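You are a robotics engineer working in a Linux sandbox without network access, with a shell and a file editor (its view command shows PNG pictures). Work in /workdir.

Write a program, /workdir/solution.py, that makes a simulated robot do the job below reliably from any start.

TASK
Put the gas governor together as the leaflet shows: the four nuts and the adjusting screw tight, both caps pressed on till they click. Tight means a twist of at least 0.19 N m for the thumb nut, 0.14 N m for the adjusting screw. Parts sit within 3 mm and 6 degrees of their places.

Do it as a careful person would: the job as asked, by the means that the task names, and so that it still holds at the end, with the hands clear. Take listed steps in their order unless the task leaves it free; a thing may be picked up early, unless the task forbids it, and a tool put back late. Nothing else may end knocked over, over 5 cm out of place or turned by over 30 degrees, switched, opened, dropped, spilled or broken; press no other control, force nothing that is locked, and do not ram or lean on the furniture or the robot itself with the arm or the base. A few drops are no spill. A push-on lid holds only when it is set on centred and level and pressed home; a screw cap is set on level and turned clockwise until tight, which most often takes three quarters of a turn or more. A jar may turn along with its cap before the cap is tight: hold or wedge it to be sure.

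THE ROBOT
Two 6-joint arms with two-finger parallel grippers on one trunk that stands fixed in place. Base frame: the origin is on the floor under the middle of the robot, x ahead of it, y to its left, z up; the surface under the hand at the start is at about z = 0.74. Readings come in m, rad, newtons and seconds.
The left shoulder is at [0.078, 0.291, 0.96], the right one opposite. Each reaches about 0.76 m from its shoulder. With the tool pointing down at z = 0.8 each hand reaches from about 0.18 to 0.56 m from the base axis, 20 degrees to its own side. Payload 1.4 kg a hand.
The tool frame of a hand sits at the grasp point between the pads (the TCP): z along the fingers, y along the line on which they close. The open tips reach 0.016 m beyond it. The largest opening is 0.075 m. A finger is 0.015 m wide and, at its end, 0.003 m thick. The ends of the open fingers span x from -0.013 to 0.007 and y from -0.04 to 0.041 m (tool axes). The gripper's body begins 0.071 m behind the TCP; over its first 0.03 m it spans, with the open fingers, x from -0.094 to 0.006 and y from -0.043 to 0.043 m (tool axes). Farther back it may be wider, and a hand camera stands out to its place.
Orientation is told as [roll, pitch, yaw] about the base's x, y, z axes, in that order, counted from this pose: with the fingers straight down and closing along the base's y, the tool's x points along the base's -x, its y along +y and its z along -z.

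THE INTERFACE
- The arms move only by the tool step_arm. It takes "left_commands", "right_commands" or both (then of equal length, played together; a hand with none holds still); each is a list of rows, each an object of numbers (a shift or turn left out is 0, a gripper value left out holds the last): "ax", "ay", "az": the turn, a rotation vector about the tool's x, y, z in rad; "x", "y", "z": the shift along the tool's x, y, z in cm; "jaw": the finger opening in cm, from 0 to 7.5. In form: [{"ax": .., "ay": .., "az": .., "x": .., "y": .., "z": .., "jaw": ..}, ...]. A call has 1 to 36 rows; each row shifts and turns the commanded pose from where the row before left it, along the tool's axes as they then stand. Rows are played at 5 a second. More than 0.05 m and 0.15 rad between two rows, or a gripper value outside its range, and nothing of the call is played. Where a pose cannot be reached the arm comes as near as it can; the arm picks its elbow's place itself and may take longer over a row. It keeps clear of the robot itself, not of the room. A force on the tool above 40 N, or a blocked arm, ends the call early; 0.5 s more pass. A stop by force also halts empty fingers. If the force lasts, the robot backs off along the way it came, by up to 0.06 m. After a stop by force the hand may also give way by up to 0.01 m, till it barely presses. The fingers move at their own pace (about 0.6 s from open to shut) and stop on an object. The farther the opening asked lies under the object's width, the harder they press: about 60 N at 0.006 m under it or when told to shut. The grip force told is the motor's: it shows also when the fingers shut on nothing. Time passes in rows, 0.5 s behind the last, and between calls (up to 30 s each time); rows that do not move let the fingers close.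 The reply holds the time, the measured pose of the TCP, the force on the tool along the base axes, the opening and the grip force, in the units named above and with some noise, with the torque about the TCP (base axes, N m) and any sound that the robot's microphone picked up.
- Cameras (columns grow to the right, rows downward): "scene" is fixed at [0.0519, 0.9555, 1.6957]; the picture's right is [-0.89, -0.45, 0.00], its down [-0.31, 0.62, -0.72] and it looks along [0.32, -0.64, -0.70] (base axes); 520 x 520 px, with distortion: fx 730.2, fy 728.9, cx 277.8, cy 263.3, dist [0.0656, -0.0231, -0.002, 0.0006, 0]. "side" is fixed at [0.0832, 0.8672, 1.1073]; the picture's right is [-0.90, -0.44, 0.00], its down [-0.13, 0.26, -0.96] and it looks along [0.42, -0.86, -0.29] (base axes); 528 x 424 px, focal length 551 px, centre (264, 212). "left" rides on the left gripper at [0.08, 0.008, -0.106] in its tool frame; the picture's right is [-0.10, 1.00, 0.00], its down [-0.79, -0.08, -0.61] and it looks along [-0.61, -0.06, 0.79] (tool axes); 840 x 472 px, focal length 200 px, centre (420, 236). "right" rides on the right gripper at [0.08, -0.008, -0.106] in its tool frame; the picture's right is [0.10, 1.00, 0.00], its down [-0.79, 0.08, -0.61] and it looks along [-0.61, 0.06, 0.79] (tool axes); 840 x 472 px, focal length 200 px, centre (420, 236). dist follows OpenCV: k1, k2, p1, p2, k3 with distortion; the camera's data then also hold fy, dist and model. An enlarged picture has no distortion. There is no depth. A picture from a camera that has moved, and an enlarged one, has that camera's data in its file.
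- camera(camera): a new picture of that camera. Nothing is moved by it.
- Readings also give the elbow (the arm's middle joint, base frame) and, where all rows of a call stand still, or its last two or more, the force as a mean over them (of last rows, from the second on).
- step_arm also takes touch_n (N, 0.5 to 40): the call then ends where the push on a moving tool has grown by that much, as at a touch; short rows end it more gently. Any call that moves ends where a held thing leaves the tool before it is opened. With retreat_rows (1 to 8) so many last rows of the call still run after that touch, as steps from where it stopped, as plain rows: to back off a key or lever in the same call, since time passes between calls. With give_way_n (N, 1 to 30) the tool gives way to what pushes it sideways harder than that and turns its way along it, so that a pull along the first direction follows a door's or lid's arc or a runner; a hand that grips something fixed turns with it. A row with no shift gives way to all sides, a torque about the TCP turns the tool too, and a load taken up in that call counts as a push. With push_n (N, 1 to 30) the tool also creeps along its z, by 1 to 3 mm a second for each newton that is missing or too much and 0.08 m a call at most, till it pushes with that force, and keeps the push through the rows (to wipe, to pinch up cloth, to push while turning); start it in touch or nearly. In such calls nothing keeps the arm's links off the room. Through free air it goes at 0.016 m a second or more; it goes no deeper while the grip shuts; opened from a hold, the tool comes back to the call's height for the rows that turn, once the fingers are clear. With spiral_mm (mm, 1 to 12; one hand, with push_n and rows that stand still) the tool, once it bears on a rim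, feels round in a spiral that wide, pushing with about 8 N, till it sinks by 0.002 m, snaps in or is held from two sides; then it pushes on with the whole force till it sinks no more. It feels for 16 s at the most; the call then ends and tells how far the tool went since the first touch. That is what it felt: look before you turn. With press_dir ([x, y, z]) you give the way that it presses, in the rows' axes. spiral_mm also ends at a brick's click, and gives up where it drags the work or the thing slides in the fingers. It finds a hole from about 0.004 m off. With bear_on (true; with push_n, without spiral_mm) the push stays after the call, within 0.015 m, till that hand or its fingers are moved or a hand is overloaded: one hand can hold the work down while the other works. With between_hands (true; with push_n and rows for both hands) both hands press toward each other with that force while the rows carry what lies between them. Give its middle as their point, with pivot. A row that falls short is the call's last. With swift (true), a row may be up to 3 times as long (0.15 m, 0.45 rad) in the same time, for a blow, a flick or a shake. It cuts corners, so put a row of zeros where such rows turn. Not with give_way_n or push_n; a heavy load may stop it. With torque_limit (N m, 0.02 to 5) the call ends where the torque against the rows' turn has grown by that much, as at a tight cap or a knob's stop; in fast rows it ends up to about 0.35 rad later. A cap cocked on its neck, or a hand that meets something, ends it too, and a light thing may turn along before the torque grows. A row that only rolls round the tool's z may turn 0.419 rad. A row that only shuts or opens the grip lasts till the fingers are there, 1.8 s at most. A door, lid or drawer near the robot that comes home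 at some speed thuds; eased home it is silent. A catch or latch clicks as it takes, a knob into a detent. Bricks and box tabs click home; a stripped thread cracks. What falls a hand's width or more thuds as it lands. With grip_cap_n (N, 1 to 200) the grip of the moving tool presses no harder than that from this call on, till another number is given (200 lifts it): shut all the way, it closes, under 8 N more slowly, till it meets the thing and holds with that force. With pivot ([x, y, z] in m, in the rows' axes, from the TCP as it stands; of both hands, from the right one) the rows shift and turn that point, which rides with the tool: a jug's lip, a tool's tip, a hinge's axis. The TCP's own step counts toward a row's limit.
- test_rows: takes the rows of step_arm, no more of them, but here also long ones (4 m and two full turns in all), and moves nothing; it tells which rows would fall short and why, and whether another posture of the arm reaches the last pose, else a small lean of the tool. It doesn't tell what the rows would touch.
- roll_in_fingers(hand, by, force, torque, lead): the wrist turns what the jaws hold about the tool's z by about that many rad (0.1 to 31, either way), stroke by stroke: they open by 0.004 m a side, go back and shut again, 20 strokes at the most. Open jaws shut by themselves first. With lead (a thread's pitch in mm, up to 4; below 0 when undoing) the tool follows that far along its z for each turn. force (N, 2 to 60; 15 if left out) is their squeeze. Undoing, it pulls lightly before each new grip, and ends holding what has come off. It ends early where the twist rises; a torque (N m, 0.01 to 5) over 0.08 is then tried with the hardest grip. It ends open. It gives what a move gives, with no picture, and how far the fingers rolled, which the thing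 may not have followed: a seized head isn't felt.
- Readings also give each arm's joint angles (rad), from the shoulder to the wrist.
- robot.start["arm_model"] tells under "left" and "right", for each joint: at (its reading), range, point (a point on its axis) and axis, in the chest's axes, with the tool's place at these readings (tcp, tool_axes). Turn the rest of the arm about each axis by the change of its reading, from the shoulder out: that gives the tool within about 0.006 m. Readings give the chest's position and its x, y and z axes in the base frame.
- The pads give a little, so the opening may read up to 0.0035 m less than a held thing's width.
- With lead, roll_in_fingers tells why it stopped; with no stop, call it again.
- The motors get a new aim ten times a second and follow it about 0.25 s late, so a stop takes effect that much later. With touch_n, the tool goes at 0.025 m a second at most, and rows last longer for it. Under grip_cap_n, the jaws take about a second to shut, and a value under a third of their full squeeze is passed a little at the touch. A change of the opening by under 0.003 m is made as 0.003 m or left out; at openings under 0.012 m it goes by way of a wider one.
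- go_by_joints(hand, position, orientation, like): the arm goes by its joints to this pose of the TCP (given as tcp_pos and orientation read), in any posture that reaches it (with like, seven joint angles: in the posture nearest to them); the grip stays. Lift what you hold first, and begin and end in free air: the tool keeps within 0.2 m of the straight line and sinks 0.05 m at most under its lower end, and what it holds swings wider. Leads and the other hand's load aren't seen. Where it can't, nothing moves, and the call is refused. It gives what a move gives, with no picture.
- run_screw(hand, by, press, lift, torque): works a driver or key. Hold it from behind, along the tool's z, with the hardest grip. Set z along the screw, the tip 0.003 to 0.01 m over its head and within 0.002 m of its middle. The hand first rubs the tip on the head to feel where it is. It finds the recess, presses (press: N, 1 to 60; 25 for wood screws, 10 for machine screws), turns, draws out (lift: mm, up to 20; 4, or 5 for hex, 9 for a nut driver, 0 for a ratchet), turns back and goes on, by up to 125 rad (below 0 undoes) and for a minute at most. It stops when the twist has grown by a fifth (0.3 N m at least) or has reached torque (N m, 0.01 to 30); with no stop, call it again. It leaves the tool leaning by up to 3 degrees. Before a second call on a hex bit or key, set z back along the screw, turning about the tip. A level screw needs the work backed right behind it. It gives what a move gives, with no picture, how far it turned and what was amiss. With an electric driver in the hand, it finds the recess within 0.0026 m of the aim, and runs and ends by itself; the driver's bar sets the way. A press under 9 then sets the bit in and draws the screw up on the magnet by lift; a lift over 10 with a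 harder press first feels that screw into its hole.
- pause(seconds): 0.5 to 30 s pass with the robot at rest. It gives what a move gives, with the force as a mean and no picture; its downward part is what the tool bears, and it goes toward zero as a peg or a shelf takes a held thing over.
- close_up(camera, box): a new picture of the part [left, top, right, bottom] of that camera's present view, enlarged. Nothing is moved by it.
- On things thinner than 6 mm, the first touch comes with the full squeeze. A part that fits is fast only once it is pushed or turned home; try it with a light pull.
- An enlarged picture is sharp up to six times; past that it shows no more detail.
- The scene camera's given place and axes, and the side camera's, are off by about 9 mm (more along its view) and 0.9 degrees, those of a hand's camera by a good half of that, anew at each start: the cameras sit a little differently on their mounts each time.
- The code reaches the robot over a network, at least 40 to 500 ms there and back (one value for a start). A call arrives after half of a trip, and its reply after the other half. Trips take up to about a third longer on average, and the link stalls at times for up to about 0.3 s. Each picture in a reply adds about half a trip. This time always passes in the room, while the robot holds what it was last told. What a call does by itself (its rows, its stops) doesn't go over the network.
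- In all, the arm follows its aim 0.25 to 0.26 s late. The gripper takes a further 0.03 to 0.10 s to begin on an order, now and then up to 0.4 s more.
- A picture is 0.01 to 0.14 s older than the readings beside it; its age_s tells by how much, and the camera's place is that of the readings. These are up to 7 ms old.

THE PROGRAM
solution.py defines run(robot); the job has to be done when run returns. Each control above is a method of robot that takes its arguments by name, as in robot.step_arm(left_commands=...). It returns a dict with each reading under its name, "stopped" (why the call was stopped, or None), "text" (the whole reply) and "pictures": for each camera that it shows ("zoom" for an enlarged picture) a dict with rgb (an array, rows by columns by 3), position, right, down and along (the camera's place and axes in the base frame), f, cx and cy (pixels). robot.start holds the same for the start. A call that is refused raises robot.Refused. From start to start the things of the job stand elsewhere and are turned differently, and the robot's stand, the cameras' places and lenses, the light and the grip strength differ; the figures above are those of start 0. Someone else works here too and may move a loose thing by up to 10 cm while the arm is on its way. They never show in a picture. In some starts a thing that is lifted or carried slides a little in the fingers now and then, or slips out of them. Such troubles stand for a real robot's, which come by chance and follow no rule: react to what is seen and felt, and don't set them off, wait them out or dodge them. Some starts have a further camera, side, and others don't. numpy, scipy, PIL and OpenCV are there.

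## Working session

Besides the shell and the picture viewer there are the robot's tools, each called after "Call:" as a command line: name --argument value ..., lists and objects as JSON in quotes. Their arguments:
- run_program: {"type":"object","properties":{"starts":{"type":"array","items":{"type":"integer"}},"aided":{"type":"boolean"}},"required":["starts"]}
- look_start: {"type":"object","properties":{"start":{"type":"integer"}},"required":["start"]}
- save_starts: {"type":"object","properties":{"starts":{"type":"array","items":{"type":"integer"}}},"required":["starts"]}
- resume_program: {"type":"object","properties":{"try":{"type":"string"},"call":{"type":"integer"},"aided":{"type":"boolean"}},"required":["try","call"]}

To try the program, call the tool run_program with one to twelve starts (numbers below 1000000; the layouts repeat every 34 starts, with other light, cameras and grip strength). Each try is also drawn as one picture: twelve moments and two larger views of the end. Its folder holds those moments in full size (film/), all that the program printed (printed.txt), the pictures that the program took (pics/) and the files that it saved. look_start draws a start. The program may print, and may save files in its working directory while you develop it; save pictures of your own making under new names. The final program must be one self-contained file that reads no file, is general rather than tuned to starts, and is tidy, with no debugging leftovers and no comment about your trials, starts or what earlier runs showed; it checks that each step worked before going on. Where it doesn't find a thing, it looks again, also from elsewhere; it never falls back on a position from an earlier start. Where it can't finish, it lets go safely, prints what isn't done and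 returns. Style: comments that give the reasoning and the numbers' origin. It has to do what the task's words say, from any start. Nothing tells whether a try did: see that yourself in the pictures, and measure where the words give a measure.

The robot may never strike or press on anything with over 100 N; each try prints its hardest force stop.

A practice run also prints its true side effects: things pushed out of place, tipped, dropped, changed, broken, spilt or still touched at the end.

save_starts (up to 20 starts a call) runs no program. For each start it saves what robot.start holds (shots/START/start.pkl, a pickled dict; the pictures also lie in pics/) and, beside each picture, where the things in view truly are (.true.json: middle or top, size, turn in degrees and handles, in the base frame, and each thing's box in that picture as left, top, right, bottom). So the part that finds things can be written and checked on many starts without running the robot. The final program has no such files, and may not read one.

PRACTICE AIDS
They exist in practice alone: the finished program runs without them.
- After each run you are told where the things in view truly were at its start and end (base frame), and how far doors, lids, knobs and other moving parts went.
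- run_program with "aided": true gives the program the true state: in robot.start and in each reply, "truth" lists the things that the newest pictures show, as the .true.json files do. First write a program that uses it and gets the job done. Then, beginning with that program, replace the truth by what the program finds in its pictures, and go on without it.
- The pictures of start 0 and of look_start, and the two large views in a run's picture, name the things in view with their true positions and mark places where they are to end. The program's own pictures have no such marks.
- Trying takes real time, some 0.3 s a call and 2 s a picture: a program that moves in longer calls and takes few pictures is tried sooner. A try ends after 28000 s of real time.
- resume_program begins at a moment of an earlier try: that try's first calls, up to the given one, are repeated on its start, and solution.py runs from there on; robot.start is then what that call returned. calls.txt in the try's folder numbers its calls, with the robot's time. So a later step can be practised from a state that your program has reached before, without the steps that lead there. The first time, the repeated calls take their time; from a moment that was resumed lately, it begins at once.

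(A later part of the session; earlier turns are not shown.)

```bash
cd /workdir && ls . src dev tools runs | head -120 && wc -l src/*.py && cat src/10_geometry.py src/20_shapes.py
```

```text
.:
dev
pics
runs
shots
solution.py
src
start0
tools
view

dev:
__pycache__
_state.py
base.py
build.py
dbg.py
e1.py
e10.py
e2.py
e3.py
e4.py
e5.py
e6.py
e7.py
e8.py
e9.py
edge0.py
m1.pkl
m1.py
m2.pkl
m2.py
m3.py
m4.py
m5.py
main.py
maps.py
plan_view.py
q1.py
q2.py
q3.py
q4.py
q5.py
q6.py
q7.py
q8.py
q9.py
resume.py
sol.py
t1.py
t2.py
t3.py
t4.py
t5.py
t6.py
t6b.py

runs:
002_start0
003_start0
004_start0
005_start0
006_start0
007_start0
008_start1
008_start13
008_start19
008_start7
009_start1
009_start13
009_start19
009_start7
010_start1
011_start2
012_start2
013_start17
013_start2
013_start7
014_start1
015_start1
016_start1
017_start1
018_start1
019_start1
020_start1
021_start1
022_start1
023_start1
024_start1
025_start12
025_start14
025_start19
025_start8
026_start0
026_start12
026_start15
026_start17
026_start3
027_start10
027_start12
027_start14
027_start17
027_start3
027_start7
028_start7
029_start10
029_start12
029_start14
029_start17
029_start3
029_start7

src:
10_geometry.py
20_shapes.py
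30_fitting.py
40_arm.py
50_bench.py
60_handling.py
70_survey.py
   97 src/10_geometry.py
  207 src/20_shapes.py
  192 src/30_fitting.py
  242 src/40_arm.py
  137 src/50_bench.py
  277 src/60_handling.py
  165 src/70_survey.py
  295 src/80_assembly.py
 1612 total
import math

import cv2
import numpy as np
from scipy import ndimage
from scipy.optimize import least_squares

# Lengths are in mm and angles in rad throughout; the robot's m and cm are converted in Arm.
TABLE = 740.0  # height of the bench, from the task
UP = np.array([0.0, 0.0, 1.0])


class Trouble(Exception):
    """A step did not work out."""


# ---------------------------------------------------------------- rigid motions

def rotation(vector):
    return cv2.Rodrigues(np.asarray(vector, float))[0]


def rotvec(matrix):
    """Rotation vector of a matrix; OpenCV's own rounds small turns off to zero."""
    axis = 0.5 * np.array([matrix[2, 1] - matrix[1, 2], matrix[0, 2] - matrix[2, 0], matrix[1, 0] - matrix[0, 1]])
    sine, cosine = np.linalg.norm(axis), 0.5 * (np.trace(matrix) - 1)
    if cosine < -0.9:
        return cv2.Rodrigues(np.ascontiguousarray(matrix))[0].ravel()
    return axis * (math.atan2(sine, cosine) / sine if sine > 1e-9 else 1.0)


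def about_z(angle):
    return rotation([0, 0, angle])


def unit(v):
    v = np.asarray(v, float)
    return v / (np.linalg.norm(v, axis=-1, keepdims=True) + 1e-12)


def turn_onto(a, b):
    """The shortest turn that takes the direction a to b."""
    axis = np.cross(a, b)
    return rotation(unit(axis) * math.atan2(np.linalg.norm(axis), np.dot(a, b)))


def wrap(angle, period=2 * math.pi):
    return (angle + period / 2) % period - period / 2


def orthonormal(matrix):
    u, _, v = np.linalg.svd(np.array(matrix, float))
    return u @ v


class Pose:
    """A frame: axes R (columns) and origin t. `a @ b` chains frames or maps points."""

    def __init__(self, t=(0, 0, 0), R=None):
        self.t = np.array(t, float)
        self.R = np.eye(3) if R is None else np.array(R, float)

    def __matmul__(self, other):
        if isinstance(other, Pose):
            return Pose(self.R @ other.t + self.t, self.R @ other.R)
        return np.asarray(other, float) @ self.R.T + self.t

    def inv(self):
        return Pose(-self.R.T @ self.t, self.R.T)

    def moved(self, shift):
        return Pose(self.t + shift, self.R)

    def raised(self, height):
        return self.moved(UP * height)

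    @property
    def yaw(self):
        return math.atan2(self.R[1, 0] - self.R[0, 1], self.R[0, 0] + self.R[1, 1])

    @property
    def lean(self):
        return math.acos(min(1.0, self.R[2, 2]))


def standing(xy, yaw=0.0, z=TABLE):
    return Pose([xy[0], xy[1], z], about_z(yaw))


def pointing_down(heading, tilt=0.0):
    """Tool axes with the camera looking along `heading`, the fingers leaning that way by `tilt`."""
    return about_z(heading) @ rotation([0, -tilt, 0]) @ np.diag([-1.0, 1.0, -1.0])


def heading_of(tool):
    return math.atan2(-tool.R[0, 1], tool.R[1, 1])


# ---------------------------------------------------------------- shapes
# All sizes were measured in enlarged pictures of the parts. A part's frame has its origin in the
# middle of its foot and z up its axis, the way it stands on the bench and sits in the governor.

SKIN = 0.2  # solids are shrunk by this much, so that an edge is not hidden by its own faces


class Shape:
    """Edges that show in pictures, and the solid that hides what lies behind it."""

    def __init__(self, radius, height, symmetry=0.0):
        self.radius, self.height, self.symmetry = radius, height, symmetry  # symmetry 0: round
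        self.edges, self.walls, self.solids = [], [], []
        self.posts = []  # upright cylinders (x, y, radius, top) that together wrap it

    def line(self, a, b, spacing=3.0):
        a, b = np.array(a, float), np.array(b, float)
        n = max(2, round(np.linalg.norm(b - a) / spacing))
        along = 0.06 + 0.88 * (np.arange(n) + 0.5) / n
        self.edges.append(np.c_[a + along[:, None] * (b - a), np.tile(unit(b - a), (n, 1))])
        return self

    def polygon(self, corners, z, spacing=3.0):
        for a, b in zip(corners, np.roll(corners, -1, 0)):
            self.line([*a, z], [*b, z], spacing)
        return self

    def ring(self, r, z, at=(0, 0)):
        n = int(np.clip(4 * r, 12, 56))
        a = (np.arange(n) + 0.5) * 2 * np.pi / n
        c, s = np.cos(a), np.sin(a)
        self.edges.append(np.c_[at[0] + r * c, at[1] + r * s, np.full(n, z), -s, c, 0 * a])
        return self

    def turned(self, profile, bore=0.0, at=(0, 0), no_edge=()):
        """A round solid from its (radius, height) corners, bottom to top, with a bore through it."""
        radii, heights = np.array(profile, float).T
        for i, (r, z) in enumerate(profile):
            self.posts.append((*at, r, z))
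            if i not in no_edge:
                self.ring(r, z, at)
            if i and r == radii[i - 1] and z - heights[i - 1] > 3:
                self.walls.append((*at, r, heights[i - 1], z))
        if bore and 'bore' not in no_edge:
            self.ring(bore, heights[-1], at)
        steps = heights + 1e-4 * np.arange(len(heights))

        def solid(x, y, z):
            r = np.hypot(x - at[0], y - at[1])
            return (r < np.interp(z + SKIN, steps, radii, 0, 0) - SKIN) & (r > (bore + SKIN if bore else -1))
        self.solids.append(solid)
        return self

    def plate(self, half, thickness, hole=0.0, hollow=lambda r, z: False):
        """A square with 6 mm cut off its corners, and holes for the studs."""
        cut = half - 6
        corners = [(half, cut), (cut, half), (-cut, half), (-half, cut),
                   (-half, -cut), (-cut, -half), (cut, -half), (half, -cut)]
        self.polygon(corners, thickness)
        self.posts += [(x * k, y * k, half - 39 * k + 1, thickness) for x, y in STUDS for k in (0.5, 1)]
        self.posts.append((0, 0, half, thickness))
        if thickness > 3:
            self.polygon(corners, 0, 8.0)
        if thickness > 20:
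            for corner in corners:
                self.line([*corner, 0], [*corner, thickness], 6.0)
        for stud in STUDS if hole else []:
            self.ring(hole, thickness, stud)
        self.solids.append(lambda x, y, z: (np.maximum(abs(x), abs(y)) < half - SKIN)
                           & (abs(x) + abs(y) < half + cut - SKIN) & (z > 0) & (z < thickness - SKIN)
                           & np.logical_not(hollow(np.hypot(x, y), z)))
        return self

    def plus(self, other, offset):
        """This shape with another one fixed to it."""
        dx, dy, dz = offset
        both = Shape(self.radius, max(self.height, dz + other.height), self.symmetry)
        both.edges = self.edges + [e + [dx, dy, dz, 0, 0, 0] for e in other.edges]
        both.walls = self.walls + [(x + dx, y + dy, r, a + dz, b + dz) for x, y, r, a, b in other.walls]
        both.posts = self.posts + [(x + dx, y + dy, r, top + dz) for x, y, r, top in other.posts]
        both.solids = self.solids + [lambda x, y, z: other.contains(np.stack([x - dx, y - dy, z - dz], -1))]
        return both

    def squashed(self, along, factor):
        """This shape, made narrower in one direction."""
        narrow = np.eye(3) + (factor - 1) * np.outer(along, along)
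        thin = Shape(self.radius, self.height, self.symmetry)
        thin.edges = [np.c_[e[:, :3] @ narrow, unit(e[:, 3:] @ narrow)] for e in self.edges]
        thin.solids = [lambda x, y, z: self.contains(np.stack([x, y, z], -1) @ np.linalg.inv(narrow))]
        return thin

    def contains(self, points):
        near = ((np.hypot(points[..., 0], points[..., 1]) < self.radius + 1)
                & (points[..., 2] > -1) & (points[..., 2] < self.height + 1))
        inside = np.zeros(near.shape, bool)
        x, y, z = points[near].T
        inside[near] = np.any([solid(x, y, z) for solid in self.solids], 0)
        return inside

    def outline(self, eye):
        """Points and directions of all edges, with the cylinders' flanks as seen from `eye`."""
        flanks = Shape(0, 0)
        for x, y, r, z0, z1 in self.walls:
            dx, dy = eye[0] - x, eye[1] - y
            half = math.acos(min(1.0, r / (math.hypot(dx, dy) + 1e-9)))
            for a in math.atan2(dy, dx) + np.array([half, -half]):
                foot = x + r * math.cos(a), y + r * math.sin(a)
                flanks.line([*foot, z0], [*foot, z1], 2.2)
        rows = np.vstack(self.edges + flanks.edges)
        return rows[:, :3], rows[:, 3:]


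STUDS = [(39.0, 39.0), (-39.0, 39.0), (-39.0, -39.0), (39.0, -39.0)]
STUD_TOP = 70.0
NIPPLE = (64.0, 0.0)  # the test point, on the port along the body's +x
NIPPLE_TOP = 54.0


def body_shape():
    body = Shape(78, STUD_TOP, 2 * math.pi)
    body.plate(50, 46, hollow=lambda r, z: ((r < 33) & (z > 38 - SKIN)) | ((r < 19 + SKIN) & (z > 12)))
    recess = [(33 * math.cos(a), 33 * math.sin(a)) for a in np.arange(16) * math.pi / 8]
    body.polygon(recess, 46, 4.0).polygon(recess, 38, 4.0).ring(18.9, 38)
    for stud in STUDS:
        body.turned([(3, 46), (3, 68), (1.7, STUD_TOP)], at=stud, no_edge=(0, 1))
    hexagon = [(21 * math.cos(a), 20 + 21 * math.sin(a)) for a in np.arange(6) * math.pi / 3]
    for side in (1, -1):
        body.posts.append((56 * side, 0, 27, 38))
        for a, b in zip(hexagon, np.roll(hexagon, 1, 0)):
            body.line([50 * side, *a], [73.9 * side, *a], 4.0).line([73.9 * side, *a], [73.9 * side, *b], 4.0)
    body.solids.append(lambda x, y, z: (abs(x) > 49) & (abs(x) < 73.9 - SKIN) & (abs(z - 20) < 18.2 - SKIN)
                       & (0.866 * abs(y) + 0.5 * abs(z - 20) < 18.2 - SKIN))
    return body.turned([(6.5, 38), (6.5, 42), (3.9, 42), (3.9, 52.5), (2.9, NIPPLE_TOP)], at=NIPPLE,
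                       no_edge=(0, 1, 2, 3))


SHAPES = {
    'body': body_shape(),
    'filter ring': Shape(18.4, 33).turned([(18.4, 1.4), (18.4, 31.5), (18.05, 33)], bore=15.35,
                                          no_edge=(1, 'bore')).ring(14.05, 32.1),
    'valve spindle': Shape(13.5, 44).turned([(13.45, 1.9), (13.45, 5.8), (6.2, 5.8), (6.2, 33.8), (3.95, 33.8),
                                             (3.95, 41.4), (2.5, 44)]),
    'diaphragm': Shape(66, 19.5, math.pi / 2).plate(49.5, 2, hole=3.6).turned(
        [(13.4, 2), (13.4, 14), (7.9, 14), (7.9, 17.8), (6.45, 19.5)]),
    'spring': Shape(12, 38).turned([(11.55, 1.7), (11.55, 36.3)], bore=8.5),
    'spring button': Shape(13, 15).turned([(8, 0), (8, 5), (13, 5), (13, 13), (11.5, 15)], no_edge=(0, 1)),
    'cover': Shape(67, 71, math.pi / 2).plate(50, 6, hole=3.3, hollow=lambda r, z: r < 15).turned(
        [(34.8, 6), (17.85, 20.7), (17.85, 70.5)], bore=14.3),
    'thumb nut': Shape(12.6, 13).turned([(8, 0), (8, 4.3), (12.6, 4.3), (12.6, 11.5), (12.1, 12.25), (11.75, 13)],
                                        bore=4.1, no_edge=(0, 1, 3)).ring(3.28, 12),
    'adjusting screw': Shape(14.4, 25).turned([(14.4, 1.4), (14.4, 10.9), (12.6, 10.9), (12.6, 23), (12.15, 23.9),
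                                               (11, 25)], no_edge=(2, 3)),
    'dust cap': Shape(21.6, 27).turned([(21.55, 0), (21.55, 25.4), (20, 27)]),
    'test point cap': Shape(7.5, 18).turned([(7.5, 0.3), (7.5, 16), (6, 18)]),
}


class Gripper:
    """The hand in the tool frame: two triangular plates, straight on the camera's side, and their slide."""

    TIP = 16.0
    THICKNESS = [0, 27, 61, 70], [2.7, 7.6, 20.6, 23]  # of a finger, by the height over its tip
    BACK = [0, 21, 46, 58, 66], [6.5, 22.4, 46.4, 64, 94]  # how far it reaches along -x there
    radius, height = 70.0, -100.0  # wraps all that the camera can see of it

    def __init__(self, opening):
        self.half = opening / 2

    def outline(self):
        drawn = Shape(45, 0)
        for side in (1, -1):
            outer = [(6, 2.64, 15), (5.74, 7.61, -11.5), (7.1, 20.6, -45)]
            inner = [(5, 0.19, 16), (-6.45, 0.17, 16), (-22.4, 0.18, -5), (-46.4, 2.15, -30)]
            apex = [(5.5, 1.0, 15.6), (5.5, 2.0, 15.6)]
            for chain, spacing in ((outer, 2.0), (inner, 2.5), (apex, 0.25)):
                points = [(x, side * (self.half + y), z) for x, y, z in chain]
                    drawn.line(a, b, spacing)
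        return drawn

    def contains(self, points, margin=0.6):
        x, out, up = points[..., 0], abs(points[..., 1]) - self.half, self.TIP - points[..., 2]
        finger = ((up > -margin) & (out > 0.4 - margin) & (out < np.interp(up, *self.THICKNESS) + margin)
                  & (x < 6.3 + margin) & (x > -np.interp(up, *self.BACK) - margin))
        return finger | (up > 69 - margin) & (out < max(23, 45 - self.half) + margin) & (x < 8 + margin)

    def hull(self):
        """Points on the fingers, the slide, the wrist and the camera with its rod."""
        points = []
        for up in (0, 5, 10, 16, 23, 31, 40, 49, 58, 66):
            back, thickness = np.interp(up, *self.BACK), np.interp(up, *self.THICKNESS)
            points += [(x, side * (self.half + out), self.TIP - up) for side in (1, -1) for out in (0, thickness)
                       for x in np.linspace(-back, 6, int(back / 12) + 3)]
        points += [(x, y, -68) for x in np.linspace(-94, 8, 8) for y in np.linspace(-48, 48, 7)]
        points += [(-44 + 50 * math.cos(a), 50 * math.sin(a), z) for a in np.arange(8) * math.pi / 4
                   for z in (-110, -170)]
        points += [(x, y, -112 + z) for x, z in ((20, 10), (45, 10), (65, 0), (76, 16), (87, 23), (98, 12), (109, 0))
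                   for y in (-26, -9, 9, 26)]
        return np.array(points, float)

    def blocks(self):
        """The convex pieces that hide the view from the hand's camera: each finger, and all behind them."""
        points = self.hull()
        fingers = points[points[:, 2] > -60]
        slide = [(x, y, z) for x, z in ((8, -52), (-100, -48), (-100, -150), (8, -130)) for y in (-62, 62)]
        return fingers[fingers[:, 1] > 0], fingers[fingers[:, 1] < 0], np.array(slide, float)
```

```bash
cd /workdir && cat src/30_fitting.py src/40_arm.py
```

```text
# ---------------------------------------------------------------- fitting shapes to pictures

def camera_of(picture):
    return Pose(1000 * np.array(picture['position']), orthonormal([picture[k] for k in ('right', 'down', 'along')]).T)


class View:
    """A picture, with the camera's frame (x right, y down, z ahead) as well as it is known."""

    def __init__(self, picture, camera, blockers=()):
        self.rgb, self.camera, self.blockers = picture['rgb'], camera, list(blockers)
        self.f = picture['f']
        self.centre = np.array([picture['cx'], picture['cy']]) - 0.5
        self.size = np.array(self.rgb.shape[1::-1])
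        self._smooth = None

    @property
    def smooth(self):
        """Lightly smoothed, with dark tones lifted, so that black parts show against black fingers."""
        if self._smooth is None:
            blurred = cv2.GaussianBlur(self.rgb.astype(np.float32), (0, 0), 0.9)
            self._smooth = 255 * ((blurred + 8) / 263) ** np.float32(0.7)
        return self._smooth

    @property
    def tones(self):
        """Per pixel, as logarithms that exposure leaves alone: green excess, red over blue, and brightness."""
        r, g, b = np.log(cv2.GaussianBlur(self.rgb.astype(np.float32), (0, 0), 0.7) + 6).transpose(2, 0, 1)
        return np.dstack([g - (r + b) / 2, (r - b) / 2, (r + g + b) / 3])

    def project(self, points):
        seen = self.camera.inv() @ points
        return seen[..., :2] / np.maximum(seen[..., 2:], 1.0) * self.f + self.centre

    def covered(self, *clouds):
        """The pixels that the convex hulls of these sets of points cover."""
        mask = np.zeros(self.rgb.shape[:2], np.uint8)
        for points in clouds:
            cv2.fillConvexPoly(mask, cv2.convexHull(np.round(self.project(points)).astype(np.int32)), 1)
        return mask > 0

    def within(self, pixels, border=3):
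        return np.all((pixels > border) & (pixels < self.size - 1 - border), -1)

    def scale(self, point):
        """Pixels per mm at a point."""
        return self.f / max((self.camera.inv() @ point)[2], 1.0)

    def unhidden(self, points, solids):
        """Walks along each line of sight where it passes a solid, to see if that is in the way."""
        rays = self.camera.t - points
        length = np.linalg.norm(rays, axis=1)[:, None]
        rays = rays / length
        clear = np.ones(len(points), bool)
        for solid, pose in solids:
            centre = pose @ [0, 0, solid.height / 2]
            size = math.hypot(solid.radius, solid.height / 2)
            passing = ((centre - points) * rays).sum(1)[:, None]
            near = clear & (np.linalg.norm(points + passing * rays - centre, axis=1) < size)
            steps = np.c_[np.tile(np.arange(0.7, 8, 0.6), (near.sum(), 1)),
                          np.clip(passing[near] + np.arange(-size, size, 1.6), 0.7, length[near])]
            path = points[near, None] + rays[near, None] * steps[..., None]
            clear[near] = ~solid.contains(pose.inv() @ path).any(1)
        return clear

    def visible_edges(self, shape, pose, others=()):
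        points, directions = shape.outline(pose.inv() @ self.camera.t)
        solids = ([(shape, pose)] if shape.solids else []) + list(others) + self.blockers
        keep = self.unhidden(pose @ points, solids)
        return points[keep], directions[keep]

    def edge_pixels(self, pose, points, directions):
        """The pixels of edge points, and the edges' normals there."""
        pixels = self.project(pose @ points)
        along = unit(self.project(pose @ (points + 0.05 * directions)) - pixels)
        return pixels, along[:, ::-1] * [1, -1]

    def crossings(self, pixels, normals, reach):
        """Where the colour steps along each normal (px), and how surely each step is an edge (0 to 1)."""
        s = np.arange(-reach - 1, reach + 1.01, 0.5)
        line = pixels[:, None] + normals[:, None] * s[:, None]
        profile = 0
        for aside in (-2, -1, 0, 1, 2):
            spots = (line + aside * (normals[:, ::-1] * [1, -1])[:, None]).astype(np.float32)
            profile = profile + cv2.remap(self.smooth, spots[..., 0], spots[..., 1], cv2.INTER_CUBIC,
                                          borderMode=cv2.BORDER_REPLICATE) / 5
        slope = np.linalg.norm(profile[:, 2:] - profile[:, :-2], axis=2)
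        before, here, after = slope[:, :-2], slope[:, 1:-1], slope[:, 2:]
        offsets = s[2:-2] + 0.25 * np.clip((before - after) / np.minimum(before - 2 * here + after, -1e-6), -1, 1)
        # The mat's grain gives slopes of up to 4 grey levels a pixel, real edges 8 and more.
        return offsets, np.where((here >= before) & (here >= after), here ** 2 / (here ** 2 + 6.0 ** 2), 0)


class Fit:
    def __init__(self, pose, support, shown, spread=None):
        self.pose = pose
        self.support = support  # how much of the outline that should show was found, 0 to 1
        self.shown = shown  # number of edge points that should show
        self.spread = spread  # covariance of the pose: shifts and turns along its own axes


def edge_field(view, centre, half, shrink):
    """Edge directions round a pixel as doubled-angle vectors, so that a dot product compares them."""
    n = int(half / shrink)
    to_picture = np.array([[shrink, 0, centre[0] - n * shrink], [0, shrink, centre[1] - n * shrink]], float)
    source = view.smooth if shrink < 1.3 else cv2.GaussianBlur(view.smooth, (0, 0), 0.45 * shrink)
    patch = cv2.warpAffine(source, to_picture, (2 * n + 1, 2 * n + 1), borderMode=cv2.BORDER_REPLICATE,
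                           flags=cv2.INTER_LINEAR | cv2.WARP_INVERSE_MAP)
    gx, gy = cv2.Sobel(patch, -1, 1, 0) / 8, cv2.Sobel(patch, -1, 0, 1) / 8
    energy = (gx * gx + gy * gy).sum(2) + (7.0 + 1.5 * shrink) ** 2
    field = np.dstack([(gx * gx - gy * gy).sum(2) / energy, (2 * gx * gy).sum(2) / energy])
    return cv2.GaussianBlur(field.astype(np.float32), (0, 0), 0.7), n


def search(view, shape, pose, reach, others=(), yaws=(0.0,), ranges=(1.0,), keep=1):
    """Slides the outline over the picture, by up to `reach` mm, turned by `yaws` and moved along the
    line of sight by the factors `ranges`. Returns the best few poses."""
    middle = pose @ [0, 0, shape.height / 2]
    scale, centre = view.scale(middle), view.project(middle)
    shrink = max(1.0, scale * max(shape.radius, reach / 2, 18) / 45)
    slide = int(reach * scale / shrink) + 1
    field, n = edge_field(view, centre, 1.9 * math.hypot(shape.radius, shape.height / 2) * scale / min(ranges)
                          + (slide + 2) * shrink, shrink)
    planes = np.ascontiguousarray(field.transpose(2, 0, 1))
    windows = np.lib.stride_tricks.sliding_window_view(planes, (2 * slide + 1,) * 2, (1, 2))
    found = []
    for yaw in yaws:
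        turned = pose @ Pose(R=about_z(yaw))
        points, directions = view.visible_edges(shape, turned, others)
        stride = len(points) // 160 + 1
        for factor in ranges if len(points) > 10 else ():
            trial = turned.moved((middle - view.camera.t) * (factor - 1))
            pixels, normals = view.edge_pixels(trial, points[::stride], directions[::stride])
            cells = np.clip(np.round((pixels - centre) / shrink).astype(int) + n - slide, 0, 2 * (n - slide))
            score = np.zeros((2 * slide + 1,) * 2, np.float32)
            for (u, v), (a, b) in zip(cells, normals):
                score += windows[0, v, u] * np.float32(a * a - b * b) + windows[1, v, u] * np.float32(2 * a * b)
            v, u = np.unravel_index(score.argmax(), score.shape)
            shift = view.camera.R @ np.array([u - slide, v - slide, 0]) * shrink * factor / scale
            found.append((score[v, u] / len(cells), trial.moved(shift)))
    return [pose for _, pose in sorted(found, key=lambda item: -item[0])[:keep]]


def refine(view, shape, pose, sigmas, others=(), prior=None, reach=2.0):
    """Pulls the outline onto the picture's edges within `reach` mm. `sigmas` tell how far the pose may
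    be from `prior`: shifts and turns along its own axes, about the shape's middle."""
    middle = Pose([0, 0, shape.height / 2])
    prior = (prior or pose) @ middle
    stiffness = np.diag(1 / np.square(sigmas))
    scale = view.scale(pose @ middle.t)
    fine = max(0.6, 0.12 * scale)  # px: the meshes' facets stray about 0.1 mm from true circles
    start = max(reach * scale, 3.0)
    for span, widths in ((start, [start / 2, start / 3, start / 5]), (4 * fine, [2 * fine, 1.4 * fine, fine, fine])):
        points, directions = view.visible_edges(shape, pose, others)
        pixels, normals = view.edge_pixels(pose, points, directions)
        keep = view.within(pixels)
        if keep.sum() < 12:
            return Fit(pose, 0.0, 0)
        points, pixels, normals = points[keep], pixels[keep], normals[keep]
        offsets, sureness = view.crossings(pixels, normals, span)
        rows = np.arange(len(points))
        for width in np.maximum(widths, fine):
            def across(p):
                return ((view.project(p @ points) - pixels) * normals).sum(1)

            def nudged(d):
                return pose @ middle @ Pose(d[:3], rotation(d[3:])) @ middle.inv()
            now = across(pose)
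            misses = offsets - now[:, None]
            pull = sureness * np.exp(-0.5 * (misses / width) ** 2)
            best = pull.argmax(1)
            miss, pull = misses[rows, best], pull[rows, best]
            # Neighbouring points err alike, hence a doubt of 1.5 widths for each of them.
            weight = pull / (1.5 * width) ** 2
            slopes = np.array([(across(nudged(d)) - now) / 1e-4 for d in 1e-4 * np.eye(6)]).T
            astray = (pose @ middle).inv() @ prior
            information = slopes.T @ (slopes * weight[:, None]) + stiffness
            step = np.linalg.solve(information, slopes.T @ (weight * miss)
                                   + stiffness @ np.r_[astray.t, rotvec(astray.R)])
            pose = nudged(step)
    return Fit(pose, float(pull.mean()), len(points), np.linalg.inv(information))


def locate(view, shape, pose, reach, sigmas, others=(), yaws=(0.0,), ranges=(1.0,), keep=2, level=False):
    """The best fit of a shape that is expected near `pose`, and at about that height if `level`."""
    fits = [Fit(pose, 0.0, 0)]
    for start in search(view, shape, pose, reach, others, yaws, ranges, keep):
        sight = start.t - view.camera.t
        prior = start.moved(sight * (pose.t[2] - start.t[2]) / sight[2]) if level else start
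        fits.append(refine(view, shape, start, sigmas, others, prior, max(1.2, shape.radius / 25)))
    return max(fits, key=lambda fit: fit.support)


# ---------------------------------------------------------------- the arms
# Link lengths and joint ranges are those of robot.start['arm_model']. The angles used here are the
# same for both arms: bearing, shoulder, elbow, wrist pitch, wrist yaw and roll.

SHOULDER = (20.0, 960.0)  # out from the arm's upright axis, and height
UPPER_ARM, FOREARM, FOREARM_RISE, WRIST = 264.0, 252.2, 0.2402, 74.0
HAND = np.array([44.0, 0.0, 166.3])  # from the wrist's centre to the TCP, in the tool frame
LOWEST = np.array([-1.6, -1.536, FOREARM_RISE + 0.3, -1.536, -1.536, -2.059])
HIGHEST = np.array([1.6, 2.059, 3.054, 1.536, 1.536, 2.059])
BEND = 0.55  # with the elbow straighter than this, a mm of reach takes so much angle that the arm hunts
USUAL = np.array([0.0, 0.5, 1.6, 1.0, 0.0, 0.0])


def forward(angles, base):
    bearing, shoulder, elbow, pitch, yaw, roll = angles
    slope, hang = shoulder + elbow - math.pi / 2 - FOREARM_RISE, shoulder + elbow + pitch - math.pi
    out = SHOULDER[0] + UPPER_ARM * math.sin(shoulder) + FOREARM * math.cos(slope) - WRIST * math.sin(hang)
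    z = SHOULDER[1] + UPPER_ARM * math.cos(shoulder) - FOREARM * math.sin(slope) - WRIST * math.cos(hang)
    axes = about_z(bearing) @ rotation([0, hang, 0]) @ rotation([yaw, 0, 0]) @ pointing_down(roll)
    return Pose(axes @ HAND + [base[0] + out * math.cos(bearing), base[1] + out * math.sin(bearing), z], axes)


def inverse(pose, base):
    """The angles for a pose. Beyond reach the elbow comes out overstretched, below its range."""
    x, y, z = pose.t - pose.R @ HAND - [*base, 0]
    bearing = math.atan2(y, x)
    axes = about_z(-bearing) @ pose.R
    hang = math.atan2(-axes[0, 2], -axes[2, 2])
    out, up = math.hypot(x, y) + WRIST * math.sin(hang) - SHOULDER[0], z + WRIST * math.cos(hang) - SHOULDER[1]
    cosine = (out ** 2 + up ** 2 - UPPER_ARM ** 2 - FOREARM ** 2) / (2 * UPPER_ARM * FOREARM)
    bend = math.acos(max(cosine, -1)) if cosine < 1 else 1 - cosine
    shoulder = math.atan2(out, up) - math.atan2(FOREARM * math.sin(bend), UPPER_ARM + FOREARM * math.cos(bend))
    elbow = bend + FOREARM_RISE
    return np.array([bearing, shoulder, elbow, hang + math.pi - shoulder - elbow,
                     math.asin(np.clip(axes[1, 2], -1, 1)), math.atan2(-axes[1, 0], axes[1, 1])])


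class Link:
    """The robot and its latest reply."""

    def __init__(self, robot):
        self.robot, self.reply, self.rested = robot, robot.start, True
        self.heard = ''  # the sounds since this was last cleared

    def call(self, control, **arguments):
        self.reply = getattr(self.robot, control)(**arguments)
        self.rested = control == 'pause'
        self.heard += ''.join(line for line in self.reply['text'].splitlines() if line.startswith('heard'))
        return self.reply

    def rest(self):
        """Pictures are a little older than the readings, so the two agree only once the arms are still."""
        if not self.rested:
            self.call('pause', seconds=0.5)


class Arm:
    """One arm. `read` is the tool's frame by the motors, `pose` the same with what the camera has
    taught about their error. All moves are given in the corrected terms."""

    # The error has an offset and a gain for each joint, a shift, and a turn of the camera about the
    # TCP. These are their likely sizes: the task tells of 2 to 6 degrees, most of it in the wrist.
    DOUBT = np.r_[0.012, 0.015, 0.015, 0.05, 0.04, 0.07, [0.012] * 6, [12.0] * 3, [0.007] * 3]

    def __init__(self, link, name):
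        self.link, self.name = link, name
        self.side = 1 if name == 'left' else -1
        self.base = np.array([60.0, 300.0 * self.side])
        picture = link.robot.start['pictures'][name]
        self.mount = self.read.inv() @ camera_of(picture)
        self.lens = {key: picture[key] for key in ('f', 'cx', 'cy')}
        self.error = np.zeros(len(self.DOUBT))
        self.held = None  # the thing in the fingers
        self.grip = None  # its pose in the tool frame

    # readings

    def reading(self, key):
        return np.array(self.link.reply[f'{self.name}_{key}'])

    @property
    def read(self):
        roll, pitch, yaw = self.reading('orientation')
        turn = about_z(yaw) @ rotation([0, pitch, 0]) @ rotation([roll, 0, 0])
        return Pose(1000 * self.reading('tcp_pos'), turn @ pointing_down(0))

    @property
    def opening(self):
        return 1000 * float(self.reading('opening'))

    @property
    def pose(self):
        return self.corrected(self.read, self.error)

    # kinematics

    def corrected(self, read, error):
        angles = inverse(read, self.base)
        true = forward(angles + error[:6] + error[6:12] * (angles - USUAL), self.base)
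        return (true @ forward(angles, self.base).inv() @ read).moved(error[12:15])

    def camera(self, read, error):
        return self.corrected(read, error) @ Pose(R=rotation(error[15:])) @ self.mount

    def angles(self, pose):
        """What the motors read when the tool truly has this pose."""
        true = inverse(pose.moved(-self.error[12:15]), self.base)
        return USUAL + (true - USUAL - self.error[:6]) / (1 + self.error[6:12])

    def as_read(self, pose):
        return forward(self.angles(pose), self.base)

    def margin(self, pose):
        """How far (rad) the joints stay from their limits; negative if the pose is out of reach."""
        angles = self.angles(pose)
        return min((angles - LOWEST).min(), (HIGHEST - angles).min())

    def bend(self, pose):
        return self.angles(pose)[2] - FOREARM_RISE

    def bearing(self, point):
        return math.atan2(point[1] - self.base[1], point[0] - self.base[0])

    def distance(self, point):
        return math.hypot(point[0] - self.base[0], point[1] - self.base[1])

    def drawn_in(self, pose):
        """The pose, brought as much nearer to the arm's base as it takes to reach it."""
        inward = 4 * unit([*(self.base - pose.t[:2]), 0])
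        while self.distance(pose.t) > 280:
            angles = self.angles(pose)
            if angles[2] > LOWEST[2] + 0.04 and angles[3] < HIGHEST[3] - 0.035:
                break
            pose = pose.moved(inward)
        return pose

    # moves

    def play(self, steps, opening=None, origin=None, **options):
        """Runs through readings in turn, a row for each; a number among them is an opening for the jaws.
        Rows add to the last command, so starting from the present reading makes up for any lag. Where
        the hand is held fast that would build up force, and the last command is given as `origin`."""
        rows, last = [], origin or self.read
        for step in steps:
            if isinstance(step, Pose):
                change, last = last.inv() @ step, step
                rows.append(dict(zip(('x', 'y', 'z', 'ax', 'ay', 'az'),
                                     map(float, [*change.t / 10, *rotvec(change.R)]))))
            else:
                rows.append({'jaw': float(step) / 10})
        if opening is not None:
            rows[0]['jaw'] = float(np.clip(opening, 0, 75)) / 10
        for first in range(0, len(rows), 36):
            reply = self.link.call('step_arm', **{f'{self.name}_commands': rows[first:first + 36]}, **options)
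            if reply['stopped']:
                break
        return reply

    def line(self, pose, stride=30.0, **options):
        """Moves straight to a pose by at most `stride` mm a row. The tool turns as it would if the
        joints went evenly, which takes the roll the way round that its range allows."""
        start, first, last = self.read, inverse(self.read, self.base), self.angles(pose)
        shift = forward(last, self.base).t - start.t
        # The three pitch joints turn the tool by their sum; a row may turn 0.15 rad.
        change = last - first
        turn = math.hypot(abs(change[0]) + abs(change[5]), abs(change[1:4].sum()) + abs(change[4]))
        n = max(1, math.ceil(max(np.linalg.norm(shift), max(turn, abs(change[2])) * 30 / 0.14) / stride))
        return self.play([Pose(start.t + shift * k / n, forward(first + change * k / n, self.base).R)
                          for k in range(1, n + 1)], **options)

    def settle(self, pose, within=0.5, **options):
        """The soft joints stop short by some mm, so the rest of the way is asked for again."""
        for _ in range(4):
            reply = self.line(pose, **options)
            miss = self.pose.inv() @ pose
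            if reply['stopped'] or np.linalg.norm(miss.t) < within and np.linalg.norm(rotvec(miss.R)) < within / 60:
                break
        return reply

    def jaws(self, opening, **options):
        return self.play([opening], **options)

    # pictures

    def look(self, point=None, span=None):
        """A picture from the hand's camera: all of it, or enlarged to show `span` mm round a point."""
        self.link.rest()
        camera = self.camera(self.read, self.error)
        if point is None:
            picture = self.link.robot.camera(camera=self.name)['pictures'][self.name]
        else:
            seen = camera.inv() @ point
            depth = max(seen[2], 30.0)
            middle = np.array([self.lens['cx'], self.lens['cy']])
            zoom = np.clip(middle[1] * depth / (self.lens['f'] * span), 1.1, 6.0)
            half = np.floor(middle / zoom)
            centre = np.round(np.clip(seen[:2] / depth * self.lens['f'] + middle, half, 2 * middle - half))
            box = [int(v) for v in (*(centre - half), *(centre + half))]
            picture = self.link.robot.close_up(camera=self.name, box=box)['pictures']['zoom']
        return View(picture, camera, [(Gripper(self.opening), self.pose)])

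    def aimed(self, place, target, twist=0.0):
        """The tool's pose with its camera at `place` and a free view of `target`. The fingers begin 31
        degrees off the tool's z, so the tool leans until the target is at most 22 degrees off it."""
        sight = unit(target - place)
        bearing = self.bearing(place)
        axes = pointing_down(bearing + np.clip(wrap(math.atan2(sight[1], sight[0]) + twist - bearing), -1.7, 1.7))
        axes = rotation(unit(np.cross(-UP, sight)) * max(0.0, math.acos(-sight[2]) - 0.38)) @ axes
        return Pose(place - axes @ self.mount.t, axes)

    def calibrate_mount(self):
        """The camera sits some 5 mm off its given place. The outline of the fingers tells where."""
        for opening in (50, 65, 35):
            self.jaws(opening)
            view = self.look(self.pose @ [0, 0, -5], 45)
            view.blockers = []
            fit = locate(view, Gripper(self.opening).outline(), self.pose, 16, [6, 6, 6, 0.01, 0.002, 0.01],
                         ranges=np.arange(0.91, 1.1, 0.015), keep=3)
            if fit.support > 0.6:
                self.mount = fit.pose.inv() @ view.camera
                return
        raise Trouble(f'the {self.name} camera does not show its fingers')

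    def calibrate(self, sightings, landmark, fixed):
        """Fits the error to sightings (reading, pose in the camera's frame) of a thing that stands level
        on the bench. Its place is fitted too unless it is `fixed`, and is returned."""
        def place(x):
            return landmark if fixed else standing(landmark.t[:2] + 100 * x[-3:-1], landmark.yaw + x[-1])

        def misses(x):
            # Whatever the joints' errors, the task puts the fingertips only some mm from their reading.
            usual = forward(USUAL, self.base)
            rows = [np.r_[x[:12], (self.corrected(usual, x[:-3] * self.DOUBT).t - usual.t) / 6, x[15:]]]
            for read, seen in sightings:
                miss = self.camera(read, x[:-3] * self.DOUBT).inv() @ place(x) @ seen.inv()
                rows.append(np.r_[miss.t / 0.9, rotvec(miss.R) / 0.003])  # the play of the joints
            return np.concatenate(rows)
        x = least_squares(misses, np.r_[self.error / self.DOUBT, 0, 0, 0], method='lm', ftol=1e-3).x
        self.error = x[:-3] * self.DOUBT
        return place(x), abs(misses(x)[len(x):]).reshape(-1, 6).max(1)
```

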